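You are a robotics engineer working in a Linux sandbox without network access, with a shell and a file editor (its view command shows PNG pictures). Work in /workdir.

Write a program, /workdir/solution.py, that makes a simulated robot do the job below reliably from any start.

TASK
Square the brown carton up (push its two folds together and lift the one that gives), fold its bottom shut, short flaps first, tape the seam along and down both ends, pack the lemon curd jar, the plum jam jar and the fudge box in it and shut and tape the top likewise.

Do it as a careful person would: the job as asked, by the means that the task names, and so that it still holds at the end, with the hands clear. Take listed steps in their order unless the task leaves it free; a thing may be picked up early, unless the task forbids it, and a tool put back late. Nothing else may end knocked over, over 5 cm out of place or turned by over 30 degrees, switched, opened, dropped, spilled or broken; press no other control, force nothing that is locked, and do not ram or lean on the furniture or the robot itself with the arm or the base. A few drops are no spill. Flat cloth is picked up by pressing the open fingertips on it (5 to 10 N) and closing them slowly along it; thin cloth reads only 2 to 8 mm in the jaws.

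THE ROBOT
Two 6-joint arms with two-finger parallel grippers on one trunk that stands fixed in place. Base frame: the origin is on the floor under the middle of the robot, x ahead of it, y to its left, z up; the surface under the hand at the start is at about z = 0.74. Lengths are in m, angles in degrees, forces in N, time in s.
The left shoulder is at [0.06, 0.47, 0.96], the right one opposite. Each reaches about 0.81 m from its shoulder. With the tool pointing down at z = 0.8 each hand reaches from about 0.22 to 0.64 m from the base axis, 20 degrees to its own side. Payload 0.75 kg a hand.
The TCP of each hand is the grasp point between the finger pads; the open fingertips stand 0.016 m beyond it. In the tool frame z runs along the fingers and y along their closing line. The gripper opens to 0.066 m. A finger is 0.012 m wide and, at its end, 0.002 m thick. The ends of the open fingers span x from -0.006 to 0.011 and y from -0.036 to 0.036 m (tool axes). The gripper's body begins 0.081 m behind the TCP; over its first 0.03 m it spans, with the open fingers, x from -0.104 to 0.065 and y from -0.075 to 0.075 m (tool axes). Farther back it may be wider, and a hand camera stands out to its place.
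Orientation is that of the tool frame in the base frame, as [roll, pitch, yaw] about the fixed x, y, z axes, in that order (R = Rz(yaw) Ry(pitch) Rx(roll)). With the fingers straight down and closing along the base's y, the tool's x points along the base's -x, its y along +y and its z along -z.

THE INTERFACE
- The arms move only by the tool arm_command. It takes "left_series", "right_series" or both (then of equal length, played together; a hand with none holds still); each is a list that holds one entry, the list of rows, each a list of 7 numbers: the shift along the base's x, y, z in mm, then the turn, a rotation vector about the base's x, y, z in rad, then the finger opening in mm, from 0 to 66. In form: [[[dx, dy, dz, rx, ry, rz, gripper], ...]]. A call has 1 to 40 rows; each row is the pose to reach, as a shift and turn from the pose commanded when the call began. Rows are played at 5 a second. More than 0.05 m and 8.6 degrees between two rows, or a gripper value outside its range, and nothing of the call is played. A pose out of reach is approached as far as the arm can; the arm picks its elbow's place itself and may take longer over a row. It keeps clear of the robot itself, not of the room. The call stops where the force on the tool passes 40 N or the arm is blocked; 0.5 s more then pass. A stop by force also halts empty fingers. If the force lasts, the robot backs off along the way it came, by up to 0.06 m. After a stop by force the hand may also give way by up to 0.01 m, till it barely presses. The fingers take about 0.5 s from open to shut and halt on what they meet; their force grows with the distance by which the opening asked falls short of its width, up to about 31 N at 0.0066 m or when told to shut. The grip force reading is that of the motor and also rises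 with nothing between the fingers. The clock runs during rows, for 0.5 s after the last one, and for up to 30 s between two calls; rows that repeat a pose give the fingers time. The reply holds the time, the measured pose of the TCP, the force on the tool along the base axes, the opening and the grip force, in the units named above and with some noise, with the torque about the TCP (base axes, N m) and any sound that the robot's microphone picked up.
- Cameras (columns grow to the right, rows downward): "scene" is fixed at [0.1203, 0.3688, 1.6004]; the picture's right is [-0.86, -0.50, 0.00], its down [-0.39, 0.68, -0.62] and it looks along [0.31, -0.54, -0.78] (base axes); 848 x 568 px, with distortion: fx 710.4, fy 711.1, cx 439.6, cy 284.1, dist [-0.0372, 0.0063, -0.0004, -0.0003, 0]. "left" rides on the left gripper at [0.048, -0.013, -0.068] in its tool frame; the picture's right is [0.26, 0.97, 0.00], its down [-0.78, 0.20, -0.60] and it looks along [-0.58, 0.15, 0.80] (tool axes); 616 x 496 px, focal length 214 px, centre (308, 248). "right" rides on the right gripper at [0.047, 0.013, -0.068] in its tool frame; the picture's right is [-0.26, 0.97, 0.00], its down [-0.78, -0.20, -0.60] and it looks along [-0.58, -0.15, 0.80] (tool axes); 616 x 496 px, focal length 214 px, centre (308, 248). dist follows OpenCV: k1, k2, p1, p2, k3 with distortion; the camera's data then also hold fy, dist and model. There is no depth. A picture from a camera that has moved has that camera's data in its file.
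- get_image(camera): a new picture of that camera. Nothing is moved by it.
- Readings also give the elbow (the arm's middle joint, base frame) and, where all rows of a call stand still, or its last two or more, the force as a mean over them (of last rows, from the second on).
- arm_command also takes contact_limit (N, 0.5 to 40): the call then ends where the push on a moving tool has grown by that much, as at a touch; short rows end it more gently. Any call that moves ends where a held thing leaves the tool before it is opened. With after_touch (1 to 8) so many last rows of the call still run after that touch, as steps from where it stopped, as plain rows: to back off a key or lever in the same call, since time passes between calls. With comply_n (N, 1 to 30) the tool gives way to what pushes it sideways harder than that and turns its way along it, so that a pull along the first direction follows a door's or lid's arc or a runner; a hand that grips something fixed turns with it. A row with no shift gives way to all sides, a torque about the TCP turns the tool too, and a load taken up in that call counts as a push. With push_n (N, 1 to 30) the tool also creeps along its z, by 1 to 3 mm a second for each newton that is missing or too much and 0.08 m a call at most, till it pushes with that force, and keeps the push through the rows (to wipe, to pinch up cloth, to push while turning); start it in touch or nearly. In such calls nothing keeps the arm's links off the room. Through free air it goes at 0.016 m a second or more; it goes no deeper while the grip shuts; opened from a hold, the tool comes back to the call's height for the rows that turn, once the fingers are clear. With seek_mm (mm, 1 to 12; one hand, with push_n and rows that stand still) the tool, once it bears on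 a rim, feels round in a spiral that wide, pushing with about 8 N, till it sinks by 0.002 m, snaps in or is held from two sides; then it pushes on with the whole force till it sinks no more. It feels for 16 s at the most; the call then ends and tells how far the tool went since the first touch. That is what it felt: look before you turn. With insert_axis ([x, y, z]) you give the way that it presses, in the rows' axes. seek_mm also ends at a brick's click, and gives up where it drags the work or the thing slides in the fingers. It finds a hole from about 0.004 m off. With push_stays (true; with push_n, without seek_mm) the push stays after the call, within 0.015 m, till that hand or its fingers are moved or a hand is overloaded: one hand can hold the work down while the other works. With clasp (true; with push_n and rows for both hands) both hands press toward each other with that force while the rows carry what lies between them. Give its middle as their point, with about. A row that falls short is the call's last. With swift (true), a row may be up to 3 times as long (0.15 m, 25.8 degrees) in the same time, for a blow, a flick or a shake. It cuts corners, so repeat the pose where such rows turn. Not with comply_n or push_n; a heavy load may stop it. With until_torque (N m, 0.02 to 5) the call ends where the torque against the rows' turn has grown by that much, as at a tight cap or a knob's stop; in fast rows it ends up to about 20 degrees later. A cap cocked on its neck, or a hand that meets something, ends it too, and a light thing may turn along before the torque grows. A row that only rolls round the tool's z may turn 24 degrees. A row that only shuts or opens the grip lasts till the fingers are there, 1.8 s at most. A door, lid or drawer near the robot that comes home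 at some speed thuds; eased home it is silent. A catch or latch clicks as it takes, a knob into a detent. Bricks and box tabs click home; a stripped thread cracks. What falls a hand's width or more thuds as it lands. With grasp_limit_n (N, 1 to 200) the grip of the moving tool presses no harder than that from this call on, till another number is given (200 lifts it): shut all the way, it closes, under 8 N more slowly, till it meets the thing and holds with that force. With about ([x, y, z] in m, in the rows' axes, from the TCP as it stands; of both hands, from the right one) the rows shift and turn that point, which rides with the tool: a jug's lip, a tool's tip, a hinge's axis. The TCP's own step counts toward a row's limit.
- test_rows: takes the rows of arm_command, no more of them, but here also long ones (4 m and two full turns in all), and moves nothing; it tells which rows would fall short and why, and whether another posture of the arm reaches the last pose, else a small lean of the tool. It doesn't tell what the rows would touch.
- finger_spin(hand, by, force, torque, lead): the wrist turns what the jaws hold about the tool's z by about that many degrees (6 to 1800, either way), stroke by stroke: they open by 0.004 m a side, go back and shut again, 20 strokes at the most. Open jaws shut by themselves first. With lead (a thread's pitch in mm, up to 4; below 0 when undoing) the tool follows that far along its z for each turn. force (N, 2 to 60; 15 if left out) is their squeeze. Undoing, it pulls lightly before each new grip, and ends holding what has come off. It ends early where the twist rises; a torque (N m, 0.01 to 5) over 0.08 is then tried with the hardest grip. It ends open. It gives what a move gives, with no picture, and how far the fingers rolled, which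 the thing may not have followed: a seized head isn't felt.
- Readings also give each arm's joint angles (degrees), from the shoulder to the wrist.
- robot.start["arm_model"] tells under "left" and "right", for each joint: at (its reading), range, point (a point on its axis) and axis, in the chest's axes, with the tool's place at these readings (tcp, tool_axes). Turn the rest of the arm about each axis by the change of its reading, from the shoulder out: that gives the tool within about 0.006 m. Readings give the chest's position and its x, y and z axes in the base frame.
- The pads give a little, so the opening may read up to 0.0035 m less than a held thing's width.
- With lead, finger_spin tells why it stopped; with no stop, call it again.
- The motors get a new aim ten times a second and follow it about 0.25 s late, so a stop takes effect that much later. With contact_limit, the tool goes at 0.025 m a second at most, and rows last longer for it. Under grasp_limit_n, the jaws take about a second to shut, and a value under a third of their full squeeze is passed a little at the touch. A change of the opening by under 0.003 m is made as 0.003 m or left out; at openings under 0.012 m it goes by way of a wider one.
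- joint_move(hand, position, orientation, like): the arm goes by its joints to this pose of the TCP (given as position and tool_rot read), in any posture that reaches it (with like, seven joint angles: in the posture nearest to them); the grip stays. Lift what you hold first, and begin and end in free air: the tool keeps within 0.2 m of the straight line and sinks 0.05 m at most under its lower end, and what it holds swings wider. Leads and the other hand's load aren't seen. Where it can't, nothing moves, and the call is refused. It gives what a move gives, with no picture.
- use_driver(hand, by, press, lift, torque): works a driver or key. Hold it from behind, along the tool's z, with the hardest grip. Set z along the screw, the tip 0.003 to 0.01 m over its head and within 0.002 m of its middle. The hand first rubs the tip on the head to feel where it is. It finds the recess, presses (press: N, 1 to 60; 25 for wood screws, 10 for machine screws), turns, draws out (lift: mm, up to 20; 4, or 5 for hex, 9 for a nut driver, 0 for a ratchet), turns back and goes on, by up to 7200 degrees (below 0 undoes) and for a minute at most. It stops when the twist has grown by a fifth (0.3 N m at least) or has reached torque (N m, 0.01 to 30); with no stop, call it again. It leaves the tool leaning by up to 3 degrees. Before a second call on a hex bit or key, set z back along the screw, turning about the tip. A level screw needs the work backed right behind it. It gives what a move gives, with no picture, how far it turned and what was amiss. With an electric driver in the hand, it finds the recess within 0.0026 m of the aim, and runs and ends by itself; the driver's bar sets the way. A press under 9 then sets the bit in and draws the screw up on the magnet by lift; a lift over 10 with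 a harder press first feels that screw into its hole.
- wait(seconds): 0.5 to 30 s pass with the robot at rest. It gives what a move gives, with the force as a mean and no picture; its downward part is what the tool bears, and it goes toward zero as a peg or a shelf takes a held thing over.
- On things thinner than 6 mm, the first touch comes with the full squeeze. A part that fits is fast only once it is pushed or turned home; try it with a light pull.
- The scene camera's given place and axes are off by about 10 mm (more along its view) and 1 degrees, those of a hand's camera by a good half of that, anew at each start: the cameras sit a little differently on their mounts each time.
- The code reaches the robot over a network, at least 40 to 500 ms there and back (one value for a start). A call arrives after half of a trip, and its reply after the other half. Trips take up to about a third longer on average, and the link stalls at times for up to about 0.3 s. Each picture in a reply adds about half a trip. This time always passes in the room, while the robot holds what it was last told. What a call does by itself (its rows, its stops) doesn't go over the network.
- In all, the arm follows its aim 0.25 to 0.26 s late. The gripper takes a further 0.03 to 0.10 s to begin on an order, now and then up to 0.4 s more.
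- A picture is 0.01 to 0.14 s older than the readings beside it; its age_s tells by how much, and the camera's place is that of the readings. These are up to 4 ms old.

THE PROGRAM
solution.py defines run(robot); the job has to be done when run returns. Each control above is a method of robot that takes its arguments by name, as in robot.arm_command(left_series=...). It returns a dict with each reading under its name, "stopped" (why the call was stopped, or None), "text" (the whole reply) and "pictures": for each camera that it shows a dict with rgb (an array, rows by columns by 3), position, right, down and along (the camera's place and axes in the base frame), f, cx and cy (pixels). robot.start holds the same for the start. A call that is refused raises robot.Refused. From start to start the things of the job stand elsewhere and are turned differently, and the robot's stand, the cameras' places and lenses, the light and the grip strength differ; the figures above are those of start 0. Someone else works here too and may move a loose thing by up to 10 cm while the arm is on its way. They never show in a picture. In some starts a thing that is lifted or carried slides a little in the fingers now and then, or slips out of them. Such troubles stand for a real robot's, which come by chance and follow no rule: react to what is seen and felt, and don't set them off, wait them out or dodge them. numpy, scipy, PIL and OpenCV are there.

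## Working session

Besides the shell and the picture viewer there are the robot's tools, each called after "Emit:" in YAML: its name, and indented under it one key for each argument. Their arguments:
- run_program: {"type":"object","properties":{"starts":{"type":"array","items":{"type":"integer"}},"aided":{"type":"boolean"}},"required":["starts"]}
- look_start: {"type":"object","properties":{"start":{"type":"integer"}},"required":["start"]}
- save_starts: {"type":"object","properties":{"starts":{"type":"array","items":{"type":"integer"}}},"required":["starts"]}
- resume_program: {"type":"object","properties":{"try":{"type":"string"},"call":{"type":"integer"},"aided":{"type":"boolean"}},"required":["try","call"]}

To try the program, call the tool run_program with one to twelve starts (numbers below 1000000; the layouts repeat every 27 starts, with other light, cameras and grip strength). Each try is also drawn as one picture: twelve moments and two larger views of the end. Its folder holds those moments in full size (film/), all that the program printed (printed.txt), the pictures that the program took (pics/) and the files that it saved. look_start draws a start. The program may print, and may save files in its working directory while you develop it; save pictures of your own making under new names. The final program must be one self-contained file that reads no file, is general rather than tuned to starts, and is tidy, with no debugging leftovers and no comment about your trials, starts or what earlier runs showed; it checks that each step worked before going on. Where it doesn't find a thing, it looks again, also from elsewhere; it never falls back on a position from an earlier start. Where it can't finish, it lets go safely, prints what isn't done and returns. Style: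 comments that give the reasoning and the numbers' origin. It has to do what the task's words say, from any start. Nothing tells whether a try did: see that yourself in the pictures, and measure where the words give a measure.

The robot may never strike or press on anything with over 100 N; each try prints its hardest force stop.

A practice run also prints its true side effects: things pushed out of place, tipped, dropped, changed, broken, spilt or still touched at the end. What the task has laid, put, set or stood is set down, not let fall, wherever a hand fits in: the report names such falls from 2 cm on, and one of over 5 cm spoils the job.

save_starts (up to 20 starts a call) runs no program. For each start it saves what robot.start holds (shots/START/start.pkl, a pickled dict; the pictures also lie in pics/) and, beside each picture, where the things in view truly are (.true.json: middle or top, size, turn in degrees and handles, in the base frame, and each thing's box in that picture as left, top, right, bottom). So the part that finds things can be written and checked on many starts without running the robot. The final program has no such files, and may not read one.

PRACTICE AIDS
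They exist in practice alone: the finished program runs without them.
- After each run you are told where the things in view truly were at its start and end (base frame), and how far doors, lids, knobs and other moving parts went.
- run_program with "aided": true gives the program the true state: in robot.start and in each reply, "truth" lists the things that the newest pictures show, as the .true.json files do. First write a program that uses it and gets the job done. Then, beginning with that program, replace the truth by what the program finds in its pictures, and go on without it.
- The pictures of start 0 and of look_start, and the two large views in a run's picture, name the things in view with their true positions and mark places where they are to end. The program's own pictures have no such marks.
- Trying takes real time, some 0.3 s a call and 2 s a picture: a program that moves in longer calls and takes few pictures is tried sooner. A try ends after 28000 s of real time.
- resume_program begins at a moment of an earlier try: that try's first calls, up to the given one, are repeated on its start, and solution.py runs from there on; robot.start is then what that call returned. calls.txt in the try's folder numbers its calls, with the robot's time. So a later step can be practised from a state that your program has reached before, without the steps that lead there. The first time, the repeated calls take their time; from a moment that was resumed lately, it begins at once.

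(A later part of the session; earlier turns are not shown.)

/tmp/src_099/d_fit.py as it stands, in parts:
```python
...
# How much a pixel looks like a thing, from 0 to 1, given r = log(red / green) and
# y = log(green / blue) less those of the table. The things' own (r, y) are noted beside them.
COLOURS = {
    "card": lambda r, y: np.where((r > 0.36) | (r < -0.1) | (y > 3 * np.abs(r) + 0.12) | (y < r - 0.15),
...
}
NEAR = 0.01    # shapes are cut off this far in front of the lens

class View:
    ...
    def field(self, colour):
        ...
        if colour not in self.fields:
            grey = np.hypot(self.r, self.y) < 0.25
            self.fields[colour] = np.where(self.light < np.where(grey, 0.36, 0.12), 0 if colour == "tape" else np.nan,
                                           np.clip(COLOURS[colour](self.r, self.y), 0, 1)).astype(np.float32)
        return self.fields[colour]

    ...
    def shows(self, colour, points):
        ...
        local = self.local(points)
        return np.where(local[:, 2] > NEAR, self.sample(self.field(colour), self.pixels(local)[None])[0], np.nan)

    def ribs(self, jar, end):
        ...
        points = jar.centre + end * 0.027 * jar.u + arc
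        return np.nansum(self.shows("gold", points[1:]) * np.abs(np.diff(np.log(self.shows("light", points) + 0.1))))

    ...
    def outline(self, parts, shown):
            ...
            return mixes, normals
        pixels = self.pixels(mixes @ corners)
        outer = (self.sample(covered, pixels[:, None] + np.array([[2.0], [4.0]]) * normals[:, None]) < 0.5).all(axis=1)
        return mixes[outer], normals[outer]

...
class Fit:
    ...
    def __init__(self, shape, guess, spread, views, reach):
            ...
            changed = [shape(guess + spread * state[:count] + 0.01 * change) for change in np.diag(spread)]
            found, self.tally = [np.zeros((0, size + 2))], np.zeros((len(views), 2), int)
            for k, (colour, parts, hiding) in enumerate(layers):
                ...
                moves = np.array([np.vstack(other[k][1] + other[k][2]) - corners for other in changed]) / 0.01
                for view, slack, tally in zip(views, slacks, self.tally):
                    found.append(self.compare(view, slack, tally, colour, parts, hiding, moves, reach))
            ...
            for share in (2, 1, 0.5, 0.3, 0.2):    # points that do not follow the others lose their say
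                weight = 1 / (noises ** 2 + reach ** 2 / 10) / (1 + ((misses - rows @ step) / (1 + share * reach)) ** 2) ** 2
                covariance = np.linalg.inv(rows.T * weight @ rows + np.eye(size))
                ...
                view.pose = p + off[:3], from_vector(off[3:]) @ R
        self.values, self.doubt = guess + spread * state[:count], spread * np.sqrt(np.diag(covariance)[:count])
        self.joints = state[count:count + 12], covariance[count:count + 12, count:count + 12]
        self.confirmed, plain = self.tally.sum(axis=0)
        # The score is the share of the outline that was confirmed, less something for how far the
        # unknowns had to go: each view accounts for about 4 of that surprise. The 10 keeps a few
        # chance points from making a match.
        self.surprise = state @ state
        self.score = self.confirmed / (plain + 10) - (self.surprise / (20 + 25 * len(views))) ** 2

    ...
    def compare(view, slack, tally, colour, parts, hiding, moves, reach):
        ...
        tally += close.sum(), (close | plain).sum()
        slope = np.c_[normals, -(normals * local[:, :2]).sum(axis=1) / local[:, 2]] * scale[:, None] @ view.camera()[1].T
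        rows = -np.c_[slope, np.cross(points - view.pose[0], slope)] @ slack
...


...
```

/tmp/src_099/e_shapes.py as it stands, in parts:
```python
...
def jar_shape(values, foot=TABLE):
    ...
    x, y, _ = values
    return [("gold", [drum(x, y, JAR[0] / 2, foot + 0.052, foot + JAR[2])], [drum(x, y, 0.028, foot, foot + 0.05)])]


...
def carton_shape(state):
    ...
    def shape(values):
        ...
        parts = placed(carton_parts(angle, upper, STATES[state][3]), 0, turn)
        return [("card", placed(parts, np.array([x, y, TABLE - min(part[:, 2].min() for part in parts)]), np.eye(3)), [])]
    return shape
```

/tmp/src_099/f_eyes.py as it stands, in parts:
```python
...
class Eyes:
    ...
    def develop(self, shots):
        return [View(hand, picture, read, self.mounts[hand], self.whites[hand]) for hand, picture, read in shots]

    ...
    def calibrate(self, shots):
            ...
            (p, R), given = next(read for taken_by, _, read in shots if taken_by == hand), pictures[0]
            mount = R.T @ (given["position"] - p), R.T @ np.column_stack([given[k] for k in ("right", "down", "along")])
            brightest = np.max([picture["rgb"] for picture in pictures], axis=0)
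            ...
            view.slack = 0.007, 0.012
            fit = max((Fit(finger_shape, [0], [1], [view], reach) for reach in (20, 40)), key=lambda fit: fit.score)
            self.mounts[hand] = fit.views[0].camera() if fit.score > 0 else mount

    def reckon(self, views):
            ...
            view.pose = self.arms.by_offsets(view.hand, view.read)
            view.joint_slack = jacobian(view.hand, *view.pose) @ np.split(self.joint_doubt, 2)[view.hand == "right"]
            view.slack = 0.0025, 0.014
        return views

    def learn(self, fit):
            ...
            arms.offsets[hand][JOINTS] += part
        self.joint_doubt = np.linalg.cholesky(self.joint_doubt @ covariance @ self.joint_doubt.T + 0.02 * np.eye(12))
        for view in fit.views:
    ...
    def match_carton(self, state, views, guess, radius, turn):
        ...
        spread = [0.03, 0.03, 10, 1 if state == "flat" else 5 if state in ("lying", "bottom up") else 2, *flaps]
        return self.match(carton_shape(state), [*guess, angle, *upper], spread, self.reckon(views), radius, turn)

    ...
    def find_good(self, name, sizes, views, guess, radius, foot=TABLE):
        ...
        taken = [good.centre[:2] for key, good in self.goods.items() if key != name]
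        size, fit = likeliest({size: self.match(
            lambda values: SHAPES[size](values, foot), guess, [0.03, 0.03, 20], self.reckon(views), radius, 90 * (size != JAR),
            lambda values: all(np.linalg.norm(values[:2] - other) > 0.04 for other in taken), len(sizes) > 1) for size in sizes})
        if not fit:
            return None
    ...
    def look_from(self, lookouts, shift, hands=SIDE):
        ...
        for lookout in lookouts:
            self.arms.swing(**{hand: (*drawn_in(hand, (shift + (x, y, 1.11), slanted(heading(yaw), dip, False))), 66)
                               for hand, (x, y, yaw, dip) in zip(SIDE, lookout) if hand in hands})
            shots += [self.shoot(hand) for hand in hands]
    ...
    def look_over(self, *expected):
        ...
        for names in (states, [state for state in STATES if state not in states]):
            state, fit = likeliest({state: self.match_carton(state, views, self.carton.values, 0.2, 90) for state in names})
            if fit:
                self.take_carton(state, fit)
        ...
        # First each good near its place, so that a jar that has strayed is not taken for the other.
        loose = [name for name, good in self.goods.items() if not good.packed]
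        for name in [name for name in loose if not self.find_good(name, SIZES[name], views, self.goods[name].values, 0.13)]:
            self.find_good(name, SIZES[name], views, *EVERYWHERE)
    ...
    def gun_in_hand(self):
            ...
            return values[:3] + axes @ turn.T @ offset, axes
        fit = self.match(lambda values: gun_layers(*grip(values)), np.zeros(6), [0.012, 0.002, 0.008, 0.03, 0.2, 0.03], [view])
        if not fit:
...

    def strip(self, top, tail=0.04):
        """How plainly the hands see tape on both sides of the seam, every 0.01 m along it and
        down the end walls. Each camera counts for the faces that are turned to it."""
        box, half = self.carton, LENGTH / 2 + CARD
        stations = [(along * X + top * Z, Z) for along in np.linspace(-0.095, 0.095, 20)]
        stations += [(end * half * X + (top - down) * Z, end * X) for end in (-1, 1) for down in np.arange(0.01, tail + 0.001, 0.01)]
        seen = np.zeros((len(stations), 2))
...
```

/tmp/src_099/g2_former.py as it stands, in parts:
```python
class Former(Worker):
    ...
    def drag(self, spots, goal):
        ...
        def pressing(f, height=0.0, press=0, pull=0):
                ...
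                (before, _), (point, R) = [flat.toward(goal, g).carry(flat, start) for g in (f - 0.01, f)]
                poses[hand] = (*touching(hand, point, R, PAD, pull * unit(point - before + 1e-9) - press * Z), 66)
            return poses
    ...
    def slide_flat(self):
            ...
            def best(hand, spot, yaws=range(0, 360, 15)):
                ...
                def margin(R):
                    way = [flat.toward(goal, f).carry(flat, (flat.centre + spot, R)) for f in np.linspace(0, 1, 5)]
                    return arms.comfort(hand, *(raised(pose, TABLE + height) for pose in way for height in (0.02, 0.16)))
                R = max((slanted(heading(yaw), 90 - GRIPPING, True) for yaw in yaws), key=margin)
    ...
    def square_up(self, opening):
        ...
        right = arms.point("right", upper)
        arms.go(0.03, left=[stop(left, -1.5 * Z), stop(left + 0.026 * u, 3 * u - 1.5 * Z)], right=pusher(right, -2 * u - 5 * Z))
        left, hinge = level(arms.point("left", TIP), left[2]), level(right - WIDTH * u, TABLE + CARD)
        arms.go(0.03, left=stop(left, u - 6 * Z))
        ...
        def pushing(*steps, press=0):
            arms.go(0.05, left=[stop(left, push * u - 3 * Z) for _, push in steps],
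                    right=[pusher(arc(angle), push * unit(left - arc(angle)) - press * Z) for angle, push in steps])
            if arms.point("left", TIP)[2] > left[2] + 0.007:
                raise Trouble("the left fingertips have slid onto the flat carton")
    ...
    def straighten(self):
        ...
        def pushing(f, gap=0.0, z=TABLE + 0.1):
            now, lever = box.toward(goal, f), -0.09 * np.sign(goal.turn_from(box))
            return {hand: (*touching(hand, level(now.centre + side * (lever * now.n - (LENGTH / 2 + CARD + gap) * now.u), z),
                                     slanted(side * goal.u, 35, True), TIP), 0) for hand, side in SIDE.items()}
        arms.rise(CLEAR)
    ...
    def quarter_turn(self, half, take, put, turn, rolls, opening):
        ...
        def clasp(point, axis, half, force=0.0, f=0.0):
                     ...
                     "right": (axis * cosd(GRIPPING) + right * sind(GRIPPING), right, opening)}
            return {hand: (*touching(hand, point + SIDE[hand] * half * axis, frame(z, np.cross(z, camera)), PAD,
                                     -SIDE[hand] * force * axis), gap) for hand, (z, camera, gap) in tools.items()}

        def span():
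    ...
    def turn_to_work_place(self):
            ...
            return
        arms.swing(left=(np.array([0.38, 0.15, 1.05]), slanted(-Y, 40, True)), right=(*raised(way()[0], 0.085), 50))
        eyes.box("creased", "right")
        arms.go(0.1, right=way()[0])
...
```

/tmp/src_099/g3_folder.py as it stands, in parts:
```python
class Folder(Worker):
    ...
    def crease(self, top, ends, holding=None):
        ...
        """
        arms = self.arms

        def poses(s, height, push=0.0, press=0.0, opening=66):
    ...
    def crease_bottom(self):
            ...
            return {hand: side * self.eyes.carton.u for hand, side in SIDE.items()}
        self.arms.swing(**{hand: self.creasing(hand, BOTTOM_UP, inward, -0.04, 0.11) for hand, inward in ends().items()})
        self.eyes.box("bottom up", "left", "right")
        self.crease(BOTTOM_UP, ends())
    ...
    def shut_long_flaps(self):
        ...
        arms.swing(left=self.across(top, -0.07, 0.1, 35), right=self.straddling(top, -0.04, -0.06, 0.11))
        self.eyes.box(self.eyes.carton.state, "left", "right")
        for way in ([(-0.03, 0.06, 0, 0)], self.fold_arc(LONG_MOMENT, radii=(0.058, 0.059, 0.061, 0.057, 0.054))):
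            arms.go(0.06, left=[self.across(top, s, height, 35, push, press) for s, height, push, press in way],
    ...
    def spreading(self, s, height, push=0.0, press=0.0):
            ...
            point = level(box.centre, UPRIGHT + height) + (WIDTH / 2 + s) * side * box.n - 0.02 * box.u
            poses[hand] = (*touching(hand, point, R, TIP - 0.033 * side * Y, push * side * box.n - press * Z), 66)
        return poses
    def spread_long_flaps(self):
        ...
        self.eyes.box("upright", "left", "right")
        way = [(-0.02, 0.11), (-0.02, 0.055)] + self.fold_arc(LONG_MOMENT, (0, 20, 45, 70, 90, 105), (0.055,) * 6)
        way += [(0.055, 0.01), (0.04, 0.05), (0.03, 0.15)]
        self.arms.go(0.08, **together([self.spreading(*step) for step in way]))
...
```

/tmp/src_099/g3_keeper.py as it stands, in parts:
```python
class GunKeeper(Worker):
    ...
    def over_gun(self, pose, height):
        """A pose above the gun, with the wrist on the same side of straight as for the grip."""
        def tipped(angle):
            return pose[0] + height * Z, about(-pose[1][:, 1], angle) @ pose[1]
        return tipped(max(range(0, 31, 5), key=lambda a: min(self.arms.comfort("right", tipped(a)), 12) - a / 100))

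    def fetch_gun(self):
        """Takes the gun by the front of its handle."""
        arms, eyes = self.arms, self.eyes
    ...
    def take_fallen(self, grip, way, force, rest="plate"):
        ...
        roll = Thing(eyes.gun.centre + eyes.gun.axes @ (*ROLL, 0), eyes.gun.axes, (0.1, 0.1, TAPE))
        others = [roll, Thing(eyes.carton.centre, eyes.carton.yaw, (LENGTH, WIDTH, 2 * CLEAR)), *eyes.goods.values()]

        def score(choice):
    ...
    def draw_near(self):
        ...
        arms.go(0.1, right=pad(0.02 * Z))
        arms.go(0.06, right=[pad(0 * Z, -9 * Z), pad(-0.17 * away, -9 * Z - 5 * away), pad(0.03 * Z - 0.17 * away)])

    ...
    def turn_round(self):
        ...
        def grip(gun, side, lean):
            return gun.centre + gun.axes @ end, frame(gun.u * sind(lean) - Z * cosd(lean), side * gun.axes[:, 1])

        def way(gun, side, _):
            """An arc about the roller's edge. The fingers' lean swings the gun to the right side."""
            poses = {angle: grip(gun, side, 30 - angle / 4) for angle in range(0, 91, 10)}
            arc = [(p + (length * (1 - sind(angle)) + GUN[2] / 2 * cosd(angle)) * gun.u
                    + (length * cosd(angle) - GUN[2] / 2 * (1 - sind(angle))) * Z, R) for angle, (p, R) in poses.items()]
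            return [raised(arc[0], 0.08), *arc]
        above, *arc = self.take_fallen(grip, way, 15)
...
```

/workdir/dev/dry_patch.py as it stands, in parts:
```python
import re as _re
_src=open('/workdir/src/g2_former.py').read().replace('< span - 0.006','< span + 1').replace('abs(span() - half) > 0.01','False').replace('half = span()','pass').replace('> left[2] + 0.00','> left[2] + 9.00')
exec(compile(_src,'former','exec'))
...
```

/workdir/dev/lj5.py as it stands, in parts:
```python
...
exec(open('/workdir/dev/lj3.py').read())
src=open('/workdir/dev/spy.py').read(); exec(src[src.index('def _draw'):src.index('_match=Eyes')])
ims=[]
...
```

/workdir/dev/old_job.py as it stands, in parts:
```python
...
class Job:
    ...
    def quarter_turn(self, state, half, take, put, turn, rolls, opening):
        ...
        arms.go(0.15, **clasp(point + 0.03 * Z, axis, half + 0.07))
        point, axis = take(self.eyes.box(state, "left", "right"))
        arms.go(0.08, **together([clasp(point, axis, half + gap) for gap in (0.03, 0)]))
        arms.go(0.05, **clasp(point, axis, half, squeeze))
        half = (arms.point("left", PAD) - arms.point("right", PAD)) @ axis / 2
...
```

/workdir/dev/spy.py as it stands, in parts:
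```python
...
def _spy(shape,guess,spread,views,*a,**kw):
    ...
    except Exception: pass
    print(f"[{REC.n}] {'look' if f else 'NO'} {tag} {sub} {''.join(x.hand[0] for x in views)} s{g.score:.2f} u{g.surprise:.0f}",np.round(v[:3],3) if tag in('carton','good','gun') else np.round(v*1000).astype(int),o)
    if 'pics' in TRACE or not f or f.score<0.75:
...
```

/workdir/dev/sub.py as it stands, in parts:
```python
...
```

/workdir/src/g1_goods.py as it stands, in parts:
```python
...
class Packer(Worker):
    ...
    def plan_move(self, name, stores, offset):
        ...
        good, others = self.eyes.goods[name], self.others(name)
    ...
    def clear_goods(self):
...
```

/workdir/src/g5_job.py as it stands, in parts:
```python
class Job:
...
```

```bash
cd /workdir; python3 - <<'E'
exec(open('dev/sub.py').read())
f='src/d_fit.py'
sub(f,'''# y = log(green / blue) less those of the table. The things' own (r, y) are noted beside them.
''','''# y = log(green / blue) less those of the table. The things' own (r, y) are: card (0.19, 0.25),
# tape (0.40, 0.85), the gun's red (1.05, 0.10), lids and curd (0.22, 0.90), jam (1.07, -0.67)
# and the fudge box (-0.23, 0.02). What is neither card nor table may hide card, so it is NaN.
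''')
s=open(f).read()
import re
a=s.index('COLOURS = {'); b=s.index('NEAR = 0.01')
s=s[:a]+re.sub(r' +# .*','',s[a:b])+s[b:]
open(f,'w').write(s)
sub(f,'''            grey = np.hypot(self.r, self.y) < 0.25
            self.fields[colour] = np.where(self.light < np.where(grey, 0.36, 0.12), 0 if colour == "tape" else np.nan,
                                           np.clip(COLOURS[colour](self.r, self.y), 0, 1)).astype(np.float32)''',
'''            dark = self.light < np.where(np.hypot(self.r, self.y) < 0.25, 0.36, 0.12)
            likeness = np.clip(COLOURS[colour](self.r, self.y), 0, 1)
            self.fields[colour] = np.where(dark, 0 if colour == "tape" else np.nan, likeness).astype(np.float32)''')
sub(f,'''        return np.where(local[:, 2] > NEAR, self.sample(self.field(colour), self.pixels(local)[None])[0], np.nan)''',
'''        shown, = self.sample(self.field(colour), self.pixels(local)[None])
        return np.where(local[:, 2] > NEAR, shown, np.nan)''')
sub(f,'''        return np.nansum(self.shows("gold", points[1:]) * np.abs(np.diff(np.log(self.shows("light", points) + 0.1))))''',
'''        unevenness = np.abs(np.diff(np.log(self.shows("light", points) + 0.1)))
        return np.nansum(self.shows("gold", points[1:]) * unevenness)''')
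sub(f,'''        pixels = self.pixels(mixes @ corners)
        outer = (self.sample(covered, pixels[:, None] + np.array([[2.0], [4.0]]) * normals[:, None]) < 0.5).all(axis=1)''',
'''        beside = self.pixels(mixes @ corners)[:, None] + np.array([[2.0], [4.0]]) * normals[:, None]
        outer = (self.sample(covered, beside) < 0.5).all(axis=1)''')
sub(f,'found, self.tally = [np.zeros((0, size + 2))], np.zeros((len(views), 2), int)','found, tally = [np.zeros((0, size + 2))], np.zeros(2, int)')
sub(f,'for view, slack, tally in zip(views, slacks, self.tally):','for view, slack in zip(views, slacks):')
sub(f,'''                weight = 1 / (noises ** 2 + reach ** 2 / 10) / (1 + ((misses - rows @ step) / (1 + share * reach)) ** 2) ** 2''',
'''                stray = (misses - rows @ step) / (1 + share * reach)
                weight = 1 / (noises ** 2 + reach ** 2 / 10) / (1 + stray ** 2) ** 2''')
sub(f,'self.values, self.doubt = guess + spread * state[:count], spread * np.sqrt(np.diag(covariance)[:count])','self.values = guess + spread * state[:count]')
sub(f,'''        self.confirmed, plain = self.tally.sum(axis=0)
''','')
sub(f,'''        self.surprise = state @ state
        self.score = self.confirmed / (plain + 10) - (self.surprise / (20 + 25 * len(views))) ** 2''',
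'''        (confirmed, plain), surprise = tally, state @ state
        self.score = confirmed / (plain + 10) - (surprise / (20 + 25 * len(views))) ** 2''')
sub(f,'''        slope = np.c_[normals, -(normals * local[:, :2]).sum(axis=1) / local[:, 2]] * scale[:, None] @ view.camera()[1].T''',
'''        by_depth = -(normals * local[:, :2]).sum(axis=1) / local[:, 2]
        slope = np.c_[normals, by_depth] * scale[:, None] @ view.camera()[1].T''')
sub('dev/spy.py',' u{g.surprise:.0f}','')

f='src/e_shapes.py'
sub(f,'''    return [("gold", [drum(x, y, JAR[0] / 2, foot + 0.052, foot + JAR[2])], [drum(x, y, 0.028, foot, foot + 0.05)])]''',
'''    lid, glass = drum(x, y, JAR[0] / 2, foot + 0.052, foot + JAR[2]), drum(x, y, 0.028, foot, foot + 0.05)
    return [("gold", [lid], [glass])]''')
sub(f,'''        return [("card", placed(parts, np.array([x, y, TABLE - min(part[:, 2].min() for part in parts)]), np.eye(3)), [])]''',
'''        lowest = min(part[:, 2].min() for part in parts)
        return [("card", placed(parts, np.array([x, y, TABLE - lowest]), np.eye(3)), [])]''')

f='src/f_eyes.py'
sub(f,'''        return [View(hand, picture, read, self.mounts[hand], self.whites[hand]) for hand, picture, read in shots]''',
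'''        return [View(hand, *shot, self.mounts[hand], self.whites[hand]) for hand, *shot in shots]''')
sub(f,'''            mount = R.T @ (given["position"] - p), R.T @ np.column_stack([given[k] for k in ("right", "down", "along")])''',
'''            axes = np.column_stack([given[axis] for axis in ("right", "down", "along")])
            mount = R.T @ (given["position"] - p), R.T @ axes''')
sub(f,'''            fit = max((Fit(finger_shape, [0], [1], [view], reach) for reach in (20, 40)), key=lambda fit: fit.score)''',
'''            _, fit = likeliest({reach: Fit(finger_shape, [0], [1], [view], reach) for reach in (20, 40)})''')
sub(f,'''            view.joint_slack = jacobian(view.hand, *view.pose) @ np.split(self.joint_doubt, 2)[view.hand == "right"]
            view.slack = 0.0025, 0.014''','''            doubt = np.split(self.joint_doubt, 2)[view.hand == "right"]
            view.joint_slack, view.slack = jacobian(view.hand, *view.pose) @ doubt, (0.0025, 0.014)''')
sub(f,'''        self.joint_doubt = np.linalg.cholesky(self.joint_doubt @ covariance @ self.joint_doubt.T + 0.02 * np.eye(12))''',
'''        remaining = self.joint_doubt @ covariance @ self.joint_doubt.T
        self.joint_doubt = np.linalg.cholesky(remaining + 0.02 * np.eye(12))''')
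sub(f,'''        return self.match(carton_shape(state), [*guess, angle, *upper], spread, self.reckon(views), radius, turn)''',
'''        guess = *guess, angle, *upper
        return self.match(carton_shape(state), guess, spread, self.reckon(views), radius, turn)''')
sub(f,'''        size, fit = likeliest({size: self.match(
            lambda values: SHAPES[size](values, foot), guess, [0.03, 0.03, 20], self.reckon(views), radius, 90 * (size != JAR),
            lambda values: all(np.linalg.norm(values[:2] - other) > 0.04 for other in taken), len(sizes) > 1) for size in sizes})
''','''
        def free(values):
            return all(np.linalg.norm(values[:2] - other) > 0.04 for other in taken)

        def match(size):
            return self.match(lambda values: SHAPES[size](values, foot), guess, [0.03, 0.03, 20],
                              self.reckon(views), radius, 90 * (size != JAR), free, len(sizes) > 1)
        size, fit = likeliest({size: match(size) for size in sizes})
''')
sub(f,'''            self.arms.swing(**{hand: (*drawn_in(hand, (shift + (x, y, 1.11), slanted(heading(yaw), dip, False))), 66)
                               for hand, (x, y, yaw, dip) in zip(SIDE, lookout) if hand in hands})''',
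'''            poses = {hand: (shift + (x, y, 1.11), slanted(heading(yaw), dip, False))
                     for hand, (x, y, yaw, dip) in zip(SIDE, lookout)}
            self.arms.swing(**{hand: (*drawn_in(hand, poses[hand]), 66) for hand in hands})''')
sub(f,'''            state, fit = likeliest({state: self.match_carton(state, views, self.carton.values, 0.2, 90) for state in names})''',
'''            state, fit = likeliest({state: self.match_carton(state, views, self.carton.values, 0.2, 90)
                                    for state in names})''')
sub(f,'''        loose = [name for name, good in self.goods.items() if not good.packed]
        for name in [name for name in loose if not self.find_good(name, SIZES[name], views, self.goods[name].values, 0.13)]:''',
'''        strayed = [name for name, good in list(self.goods.items())
                   if not good.packed and not self.find_good(name, SIZES[name], views, good.values, 0.13)]
        for name in strayed:''')
sub(f,'''        fit = self.match(lambda values: gun_layers(*grip(values)), np.zeros(6), [0.012, 0.002, 0.008, 0.03, 0.2, 0.03], [view])''',
'''        spread = 0.012, 0.002, 0.008, 0.03, 0.2, 0.03
        fit = self.match(lambda values: gun_layers(*grip(values)), np.zeros(6), spread, [view])''')
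sub(f,'''    def strip(self, top, tail=0.04):
        """How plainly the hands see tape on both sides of the seam, every 0.01 m along it and
        down the end walls.''','''    def strip(self, top):
        """How plainly the hands see tape on both sides of the seam, every 0.01 m along it and
        0.04 m down the end walls.''')
sub(f,'''        stations += [(end * half * X + (top - down) * Z, end * X) for end in (-1, 1) for down in np.arange(0.01, tail + 0.001, 0.01)]''',
'''        stations += [(half * end + (top - down) * Z, end) for end in (-X, X) for down in (0.01, 0.02, 0.03, 0.04)]''')
sub(f,'''        stations += [(half * end + (top - down) * Z, end) for end in (-X, X) for down in (0.01, 0.02, 0.03, 0.04)]''',
'''        stations += [(half * end + (top - 0.01 * k) * Z, end) for end in (-X, X) for k in range(1, 5)]''')

f='src/g1_goods.py'
sub(f,'''        stores = [store for store in stores if all(np.linalg.norm(level(other.centre) - store) > 0.08 for other in others)]''',
'''        stores = [store for store in stores
                  if all(np.linalg.norm(level(other.centre) - store) > 0.08 for other in others)]''')
sub(f,'''            return good.packed or good.centre[1] < beyond + 0.1 and not good.lying and self.best_grip("right", good, [], [0])''',
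'''            stands_there = good.centre[1] < beyond + 0.1 and not good.lying
            return good.packed or stands_there and self.best_grip("right", good, [], [0])''')

f='src/g2_former.py'
sub(f,'''                poses[hand] = (*touching(hand, point, R, PAD, pull * unit(point - before + 1e-9) - press * Z), 66)''',
'''                force = pull * unit(point - before + 1e-9) - press * Z
                poses[hand] = (*touching(hand, point, R, PAD, force), 66)''')
sub(f,'''                    way = [flat.toward(goal, f).carry(flat, (flat.centre + spot, R)) for f in np.linspace(0, 1, 5)]
                    return arms.comfort(hand, *(raised(pose, TABLE + height) for pose in way for height in (0.02, 0.16)))''',
'''                    ends = [(level(flat.centre + spot, TABLE + height), R) for height in (0.02, 0.16)]
                    return arms.comfort(hand, *(flat.toward(goal, f).carry(flat, pose)
                                                for f in np.linspace(0, 1, 5) for pose in ends))''')
sub(f,'''        arms.go(0.03, left=[stop(left, -1.5 * Z), stop(left + 0.026 * u, 3 * u - 1.5 * Z)], right=pusher(right, -2 * u - 5 * Z))''',
'''        arms.go(0.03, left=[stop(left, -1.5 * Z), stop(left + 0.026 * u, 3 * u - 1.5 * Z)],
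                right=pusher(right, -2 * u - 5 * Z))''')
sub(f,'''                    right=[pusher(arc(angle), push * unit(left - arc(angle)) - press * Z) for angle, push in steps])''',
'''                    right=[pusher(arc(angle), push * unit(left - arc(angle)) - press * Z)
                           for angle, push in steps])''')
sub(f,'''            return {hand: (*touching(hand, level(now.centre + side * (lever * now.n - (LENGTH / 2 + CARD + gap) * now.u), z),
                                     slanted(side * goal.u, 35, True), TIP), 0) for hand, side in SIDE.items()}''',
'''            spot = lever * now.n - (LENGTH / 2 + CARD + gap) * now.u
            return {hand: (*touching(hand, level(now.centre + side * spot, z), slanted(side * goal.u, 35, True),
                                     TIP), 0) for hand, side in SIDE.items()}''')
sub(f,'''            return {hand: (*touching(hand, point + SIDE[hand] * half * axis, frame(z, np.cross(z, camera)), PAD,
                                     -SIDE[hand] * force * axis), gap) for hand, (z, camera, gap) in tools.items()}''',
'''            return {hand: (*touching(hand, point + SIDE[hand] * half * axis, frame(z, np.cross(z, camera)),
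                                     PAD, -SIDE[hand] * force * axis), gap)
                    for hand, (z, camera, gap) in tools.items()}''')
sub(f,'''        arms.swing(left=(np.array([0.38, 0.15, 1.05]), slanted(-Y, 40, True)), right=(*raised(way()[0], 0.085), 50))''',
'''        arms.swing(left=(np.array([0.38, 0.15, 1.05]), slanted(-Y, 40, True)),
                   right=(*raised(way()[0], 0.085), 50))''')

f='src/g3_folder.py'
sub(f,'''        self.arms.swing(**{hand: self.creasing(hand, BOTTOM_UP, inward, -0.04, 0.11) for hand, inward in ends().items()})''',
'''        self.arms.swing(**{hand: self.creasing(hand, BOTTOM_UP, inward, -0.04, 0.11)
                           for hand, inward in ends().items()})''')
sub(f,'''        arms = self.arms
        top, shut = (UPRIGHT, "top shut") if self.eyes.carton.state == "top ajar" else (BOTTOM_UP, "bottom shut")''',
'''        arms, state = self.arms, self.eyes.carton.state
        top, shut = (UPRIGHT, "top shut") if state == "top ajar" else (BOTTOM_UP, "bottom shut")''')
sub(f,'''        self.eyes.box(self.eyes.carton.state, "left", "right")
        for way in ([(-0.03, 0.06, 0, 0)], self.fold_arc(LONG_MOMENT, radii=(0.058, 0.059, 0.061, 0.057, 0.054))):''',
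'''        self.eyes.box(state, "left", "right")
        arc = self.fold_arc(LONG_MOMENT, radii=(0.058, 0.059, 0.061, 0.057, 0.054))
        for way in ([(-0.03, 0.06, 0, 0)], arc):''')
sub(f,'''            poses[hand] = (*touching(hand, point, R, TIP - 0.033 * side * Y, push * side * box.n - press * Z), 66)''',
'''            force = push * side * box.n - press * Z
            poses[hand] = (*touching(hand, point, R, TIP - 0.033 * side * Y, force), 66)''')
sub(f,'''        way = [(-0.02, 0.11), (-0.02, 0.055)] + self.fold_arc(LONG_MOMENT, (0, 20, 45, 70, 90, 105), (0.055,) * 6)
        way += [(0.055, 0.01), (0.04, 0.05), (0.03, 0.15)]''',
'''        arc = self.fold_arc(LONG_MOMENT, (0, 20, 45, 70, 90, 105), (0.055,) * 6)
        way = [(-0.02, 0.11), (-0.02, 0.055), *arc, (0.055, 0.01), (0.04, 0.05), (0.03, 0.15)]''')

f='src/g3_keeper.py'
sub(f,'''        def tipped(angle):
            return pose[0] + height * Z, about(-pose[1][:, 1], angle) @ pose[1]
        return tipped(max(range(0, 31, 5), key=lambda a: min(self.arms.comfort("right", tipped(a)), 12) - a / 100))''',
'''        tipped = {angle: (pose[0] + height * Z, about(-pose[1][:, 1], angle) @ pose[1]) for angle in range(0, 31, 5)}
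        return tipped[max(tipped, key=lambda angle: min(self.arms.comfort("right", tipped[angle]), 12) - angle / 100)]''')
sub(f,'''        tipped = {angle: (pose[0] + height * Z, about(-pose[1][:, 1], angle) @ pose[1]) for angle in range(0, 31, 5)}
        return tipped[max(tipped, key=lambda angle: min(self.arms.comfort("right", tipped[angle]), 12) - angle / 100)]''',
'''        def tipped(angle):
            return pose[0] + height * Z, about(-pose[1][:, 1], angle) @ pose[1]

        def score(angle):
            return min(self.arms.comfort("right", tipped(angle)), 12) - angle / 100
        return tipped(max(range(0, 31, 5), key=score))''')
sub(f,'''        others = [roll, Thing(eyes.carton.centre, eyes.carton.yaw, (LENGTH, WIDTH, 2 * CLEAR)), *eyes.goods.values()]
''','''        carton = Thing(eyes.carton.centre, eyes.carton.yaw, (LENGTH, WIDTH, 2 * CLEAR))
        others = [roll, carton, *eyes.goods.values()]
''')
sub(f,'''        arms.go(0.06, right=[pad(0 * Z, -9 * Z), pad(-0.17 * away, -9 * Z - 5 * away), pad(0.03 * Z - 0.17 * away)])''',
'''        # The table holds back with less than half of the press and the gun's weight together.
        arms.go(0.06, right=[pad(0 * Z, -9 * Z), pad(-0.17 * away, -9 * Z - 5 * away),
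                             pad(0.03 * Z - 0.17 * away)])''')
sub(f,'''            return gun.centre + gun.axes @ end, frame(gun.u * sind(lean) - Z * cosd(lean), side * gun.axes[:, 1])''',
'''            R = frame(gun.u * sind(lean) - Z * cosd(lean), side * gun.axes[:, 1])
            return gun.centre + gun.axes @ end, R''')
sub(f,'''            poses = {angle: grip(gun, side, 30 - angle / 4) for angle in range(0, 91, 10)}
            arc = [(p + (length * (1 - sind(angle)) + GUN[2] / 2 * cosd(angle)) * gun.u
                    + (length * cosd(angle) - GUN[2] / 2 * (1 - sind(angle))) * Z, R) for angle, (p, R) in poses.items()]
''','''            arc = []
            for angle in range(0, 91, 10):
                p, R = grip(gun, side, 30 - angle / 4)
                along = length * (1 - sind(angle)) + GUN[2] / 2 * cosd(angle)
                up = length * cosd(angle) - GUN[2] / 2 * (1 - sind(angle))
                arc.append((p + along * gun.u + up * Z, R))
''')
f='src/g5_job.py'
sub(f,'''            arms.shift(0.08, **{hand: -0.04 * arms.aim(hand)[1][:, 2] for hand in SIDE if arms.aim(hand)[0][2] < CLEAR})''',
'''            low = [hand for hand in SIDE if arms.aim(hand)[0][2] < CLEAR]
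            arms.shift(0.08, **{hand: -0.04 * arms.aim(hand)[1][:, 2] for hand in low})''')
E
awk 'length>112 {print FILENAME":"FNR": "length}' src/*.py; sed -n 1,16p src/d_fit.py;  sed -n '/def strip/,/"""$/p' src/f_eyes.py | head -4; sed -n 76,260p src/g2_former.py
```

```text
# ---------------------------------------------------------------- fitting shapes to pictures

# How much a pixel looks like a thing, from 0 to 1, given r = log(red / green) and
# y = log(green / blue) less those of the table. The things' own (r, y) are: card (0.19, 0.25),
# tape (0.40, 0.85), the gun's red (1.05, 0.10), lids and curd (0.22, 0.90), jam (1.07, -0.67)
# and the fudge box (-0.23, 0.02). What is neither card nor table may hide card, so it is NaN.
COLOURS = {
    "card": lambda r, y: np.where((r > 0.36) | (r < -0.1) | (y > 3 * np.abs(r) + 0.12) | (y < r - 0.15),
                                  np.nan, (r + y / 2 - 0.1) / 0.2),
    "tape": lambda r, y: np.minimum((r + y / 4 - 0.28) / 0.22, y / 0.3),
    "gun": lambda r, y: (r + y / 4 - 0.22) / 0.2,
    "red": lambda r, y: (r - y / 2 - 0.25) / 0.3,
    "gold": lambda r, y: np.minimum((y - 2.3 * np.abs(r)) / 0.3, (y - 0.15) / 0.4),
    "jar": lambda r, y: np.maximum(COLOURS["gold"](r, y), (r - y - 0.04) / 0.15),
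    "teal": lambda r, y: (-r - 0.04) / 0.14,
    def strip(self, top):
        """How plainly the hands see tape on both sides of the seam, every 0.01 m along it and
        0.04 m down the end walls. Each camera counts for the faces that are turned to it."""
            return (*touching("right", point, R, TIP + (gap / 2000 + 0.002) * Y, force), gap)

        def beside_folds():
            flat, half = eyes.carton, (LENGTH + WIDTH) / 2 + 0.012
            return (flat.u, level(flat.centre - half * flat.u, TABLE + 0.0012),
                    level(flat.centre + half * flat.u, TABLE + (opening / 1000 + 0.004) * sind(38)))

        u, left, right = beside_folds()
        arms.swing(left=stop(left + 0.1 * Z), right=pusher(right + 0.1 * Z))
        eyes.box("flat", "left", "right")
        u, left, right = beside_folds()
        arms.go(0.12, left=stop(left + 0.02 * Z), right=pusher(right + 0.02 * Z))
        arms.settle(1, left=stop(left + 0.02 * Z), right=pusher(right + 0.02 * Z))
        arms.go(0.04, left=stop(left, -5 * Z), right=pusher(right, -5 * Z))
        for hand, pose in (("left", stop(left)), ("right", pusher(right))):
            arms.correct(hand, (pose[0][2] - arms.pose(hand)[0][2]) * Z)

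        # The left fingertips slide the blank against the right ones. They barely press meanwhile,
        # since they would wedge on the table.
        right = arms.point("right", upper)
        arms.go(0.03, left=[stop(left, -1.5 * Z), stop(left + 0.026 * u, 3 * u - 1.5 * Z)],
                right=pusher(right, -2 * u - 5 * Z))
        left, hinge = level(arms.point("left", TIP), left[2]), level(right - WIDTH * u, TABLE + CARD)
        arms.go(0.03, left=stop(left, u - 6 * Z))
        if arms.point("left", TIP)[2] > left[2] + 0.004:
            raise Trouble("the left fingertips have slid onto the flat carton")

        def arc(angle):
            return hinge + WIDTH * (u * cosd(angle) + Z * sind(angle))

        def pushing(*steps, press=0):
            arms.go(0.05, left=[stop(left, push * u - 3 * Z) for _, push in steps],
                    right=[pusher(arc(angle), push * unit(left - arc(angle)) - press * Z)
                           for angle, push in steps])
            if arms.point("left", TIP)[2] > left[2] + 0.007:
                raise Trouble("the left fingertips have slid onto the flat carton")
            return np.linalg.norm(arms.point("left", TIP) - arms.point("right", TIP))

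        # The blank gives at 10 to 20 N; below that it only tips up whole. Opened by 30 degrees,
        # its folds are 0.012 m nearer each other.
        span = pushing((2, 16), press=3)
        if not any(pushing((10, push), (20, push), (30, push - 4)) < span - 0.006 for push in (18, 26)):
            pushing((15, 8), (3, 4))
            raise Trouble("the flat carton does not open")
        # The push that holds the fold on the fingertip falls as the carton opens.
        pushing((45, 6), (60, 5), (75, 4), (86, 3))

        def astride(angle, push, press, height=0.0):
            """The right fingertips either side of the fold: one presses the carton onto the table,
            so that it does not slide, and the other one pushes its wall over."""
            return pusher(arc(angle) - 0.026 * u + (CARD + 0.001 + height) * Z, -push * u - press * Z,
                          40, 38 - 0.4 * max(0, angle - 90))
        arms.go(0.05, left=stop(left, 2 * u - 2 * Z), right=[astride(86, 2, 0, 0.004), astride(86, 2, 7)])
        arms.go(0.12, left=[stop(left + away) for away in
                            (0.01 * Z - 0.02 * u, 0.1 * Z - 0.04 * u, 0.22 * Z - 0.15 * u)])
        # The walls stop at 135 degrees.
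        arms.go(0.07, right=[astride(angle, 2, 8) for angle in (95, 105, 115, 125)] + [astride(135, 1, 8)])
        # Some press stays on along the way back, or the walls' spring would shoot the carton away.
        arms.go(0.07, right=[astride(angle, 0, 4) for angle in (125, 115, 105, 95, 88)]
                + [astride(85, 0, 0, 0.02), astride(70, 0, 0, 0.1)])
        eyes.carton.move_to(level(hinge - LENGTH / 2 * u), eyes.carton.yaw)
        eyes.box("lying", "left", "right", steady=False)

    def straighten(self):
        """Turns the lying carton to a yaw at which both wrists can roll with it: one hand pushes on
        the near flap of an end wall, and the other one on the far flap of the opposite wall."""
        arms, box, goal = self.arms, self.eyes.carton, Thing(self.eyes.carton.centre, -97)
        if abs(goal.turn_from(box)) < 15:
            return

        def pushing(f, gap=0.0, z=TABLE + 0.1):
            now, lever = box.toward(goal, f), -0.09 * np.sign(goal.turn_from(box))
            spot = lever * now.n - (LENGTH / 2 + CARD + gap) * now.u
            return {hand: (*touching(hand, level(now.centre + side * spot, z), slanted(side * goal.u, 35, True),
                                     TIP), 0) for hand, side in SIDE.items()}
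        arms.rise(CLEAR)
        arms.swing(**pushing(0, 0.04, CLEAR))
        arms.go(0.12, **pushing(0, 0.04))
        arms.go(0.05, **together([pushing(f) for f in np.linspace(0, 1, 5)]))
        arms.go(0.12, **together([pushing(1, 0.04), pushing(1, 0.04, CLEAR)]))
        box.move_to(goal.centre, goal.yaw)
        self.eyes.box("lying", "left", "right", steady=False)

    def quarter_turn(self, half, take, put, turn, rolls, opening):
        """Clasps the carton between the fingertips of both hands, turns it about the line between
        them and sets it down.

        `take` is a function of the seen carton that gives the point midway between the hands and
        that line, pointing left; `put` holds both for the end. `rolls` says how far each camera
        starts turned from straight up, and `opening` is that of the right fingers.
        """
        arms, eyes, squeeze = self.arms, self.eyes, 8

        def clasp(point, axis, half, force=0.0, f=0.0):
            left, right = (about(axis, roll + f * turn) @ Z for roll in rolls)
            # The left hand dips, or its shoulder would reach its limit.
            tools = {"left": (-axis * cosd(8) - Z * sind(8), left, 0),
                     "right": (axis * cosd(GRIPPING) + right * sind(GRIPPING), right, opening)}
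            return {hand: (*touching(hand, point + SIDE[hand] * half * axis, frame(z, np.cross(z, camera)),
                                     PAD, -SIDE[hand] * force * axis), gap)
                    for hand, (z, camera, gap) in tools.items()}

        def span():
            return (arms.point("left", PAD) - arms.point("right", PAD)) @ axis / 2

        point, axis = take(eyes.carton)
        if arms.aim("left")[0][2] > 0.93:
            arms.swing(**clasp(level(point, 1.0), axis, half + 0.07))
        arms.go(0.15, **clasp(point + 0.03 * Z, axis, half + 0.07))
        point, axis = take(eyes.box(eyes.carton.state, "left", "right"))
        arms.go(0.08, **together([clasp(point, axis, half + gap) for gap in (0.03, 0)]))
        arms.go(0.05, **clasp(point, axis, half, squeeze))
        if abs(span() - half) > 0.01:
            raise Trouble("the hands missed the carton's walls")
        half = span()
        arms.go(0.06, **clasp(point + 0.035 * Z, axis, half, squeeze))

        def turned(f, height, half=half, force=squeeze):
            """The edge that the carton turns over stays at this height above the table."""
            z = TABLE + height + (point[2] - TABLE) * cosd(90 * f) + (put[0][2] - TABLE) * sind(90 * f)
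            spin = about(Z, f * wrap(yaw_of(put[1]) - yaw_of(axis)))
            return clasp(level(point + f * (put[0] - point), z), spin @ axis, half, force, f)
        arms.go(0.1, **together([turned(f, 0.035) for f in np.linspace(0, 1, 13)]))
        arms.go(0.04, **turned(1, -0.006))
        arms.go(0.06, **together([turned(1, 0, half, 0), turned(1, 0.01, half + 0.05, 0)]))

    def stand_bottom_up(self):
        """A quarter turn by the end walls brings the flaps that face the robot to the top. The
        right fingertips start one above the other, so that the open carton cannot shear. They
        take it 0.02 m above its middle and 0.025 m toward those flaps, so that the gripper's
        rail clears the table before, and the camera's mount after."""
        def take(box):
            return level(box.centre, TABLE + (WIDTH + CARD) / 2 + 0.02) - 0.025 * box.n, -box.u
        self.straighten()
        put = level(CREASING_PLACE + 0.02 * X, BOTTOM_UP - WALL / 2 + 0.025), Y
        self.quarter_turn(LENGTH / 2 + CARD, take, put, 90, (-180, -90), 56)
        self.arms.rise(CLEAR)
        self.eyes.carton.expect("bottom up", CREASING_PLACE, -90)

    # The taped carton is turned by its long walls. It is too stiff for two fingertips of one hand
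    # to bear at once, so it hangs between two points, which give little hold against turning.
    # They lie 0.02 m from its centre of mass (0.06 m from the taped face), on the side that goes
    # up: its own weight then turns it the way the hands roll.

    def stand_on_end(self):
        def take(box):
            return level(box.centre + 0.02 * box.u, BOTTOM_UP - 0.058), box.n
        u, n = heading(WORK_YAW), heading(WORK_YAW + 90)
        put = level(WORK_PLACE - 0.022 * u, TABLE + (LENGTH + CARD) / 2 + 0.02), n
        self.quarter_turn(WIDTH / 2 + CARD, take, put, -90, (-70, -70), 0)
        self.eyes.carton.expect("on end", WORK_PLACE - (0.08 - WALL / 2) * u, WORK_YAW)

    def stand_upright(self):
        def take(box):
            return level(box.centre + (0.08 - WALL / 2) * box.u, TABLE + (LENGTH + CARD) / 2), box.n
        put = level(WORK_PLACE, TABLE + 0.082), heading(WORK_YAW + 90)
        self.quarter_turn(WIDTH / 2 + CARD, take, put, -90, (-70, -70), 0)
        self.arms.rise(CLEAR)
        self.eyes.carton.expect("upright", WORK_PLACE, WORK_YAW)

    def turn_to_work_place(self):
        """The right hand takes the near long flap and turns the carton by it."""
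        arms, eyes = self.arms, self.eyes

        def way():
            box = eyes.carton
            turn = wrap(WORK_YAW + 3 - box.yaw, 180)    # the soft wrist leaves it 3 degrees short
            return [(level(box.centre + f * (WORK_PLACE - box.centre), BOTTOM_UP + 0.023)
                     - about(Z, f * turn) @ box.n * (WIDTH + CARD) / 2, about(Z, f * turn) @ frame(-Z, -box.n))
                    for f in np.linspace(0, 1, 10)]
        if np.linalg.norm(eyes.carton.centre - WORK_PLACE) < 0.025 and abs(eyes.carton.yaw - WORK_YAW) < 8:
            return
        arms.swing(left=(np.array([0.38, 0.15, 1.05]), slanted(-Y, 40, True)),
                   right=(*raised(way()[0], 0.085), 50))
        eyes.box("creased", "right")
        arms.go(0.1, right=way()[0])
        arms.grip("right")
        arms.go(0.1, 30, right=way())
        arms.release("right", 30)
        arms.shift(right=0.09 * Z)
        eyes.carton.move_to(WORK_PLACE, WORK_YAW)
```

```bash
cd /workdir; python3 - <<'E'
exec(open('dev/sub.py').read())
sub('src/g3_keeper.py',"# The table holds back with less than half of the press and the gun's weight together.","# Pressed with about twice the gun's weight, the pads hold it better than the table does.")
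E
python3 dev/dry.py all | grep -v "is taped" | cut -c1-200 | tail -8; python3 dev/gfeas.py | head -4 | cut -c1-160; cat src/[a-g]*.py > solution.py; python3 -m py_compile solution.py; awk 'length>112' solution.py | wc -l; md5sum solution.py
```

```text
7 697; <8 right fudge box off 0.030 tilt 45 to [ 0.36 -0.8 ]>
25 658; <26 left fudge box off 0.015 tilt 40 to [0.33  0.108]>
26 737; 
r pick:1215<move_good:1272 q2 [(8, 4)]
r pick:1220<move_good:1272 q2 [(8, 4)]
l pick:1215<move_good:1272 q2 [(26, 5)]
l pick:1220<move_good:1272 q2 [(26, 5)]
hub
  (0.35, -0.5) -180:ok -150:ok -120:ok -90:ok -60:ok -30:ok 0:ok 30:ok 60:ok 90:ok 120:ok 150:ok 
  (0.5, -0.4) -180:ok -150:ok -120:ok -90:ok -60:ok -30:ok 0:ok 30:ok 60:ok 90:ok 120:ok 150:ok 
  (0.6, -0.25) -180:dok -150:dok -120:dok -90:dok -60:dok -30:ok 0:ok 30:ok 60:ok 90:ok 120:dok 150:dok 
0
31ef96a48ea641cf2920a52fcfcfc95f  solution.py
```

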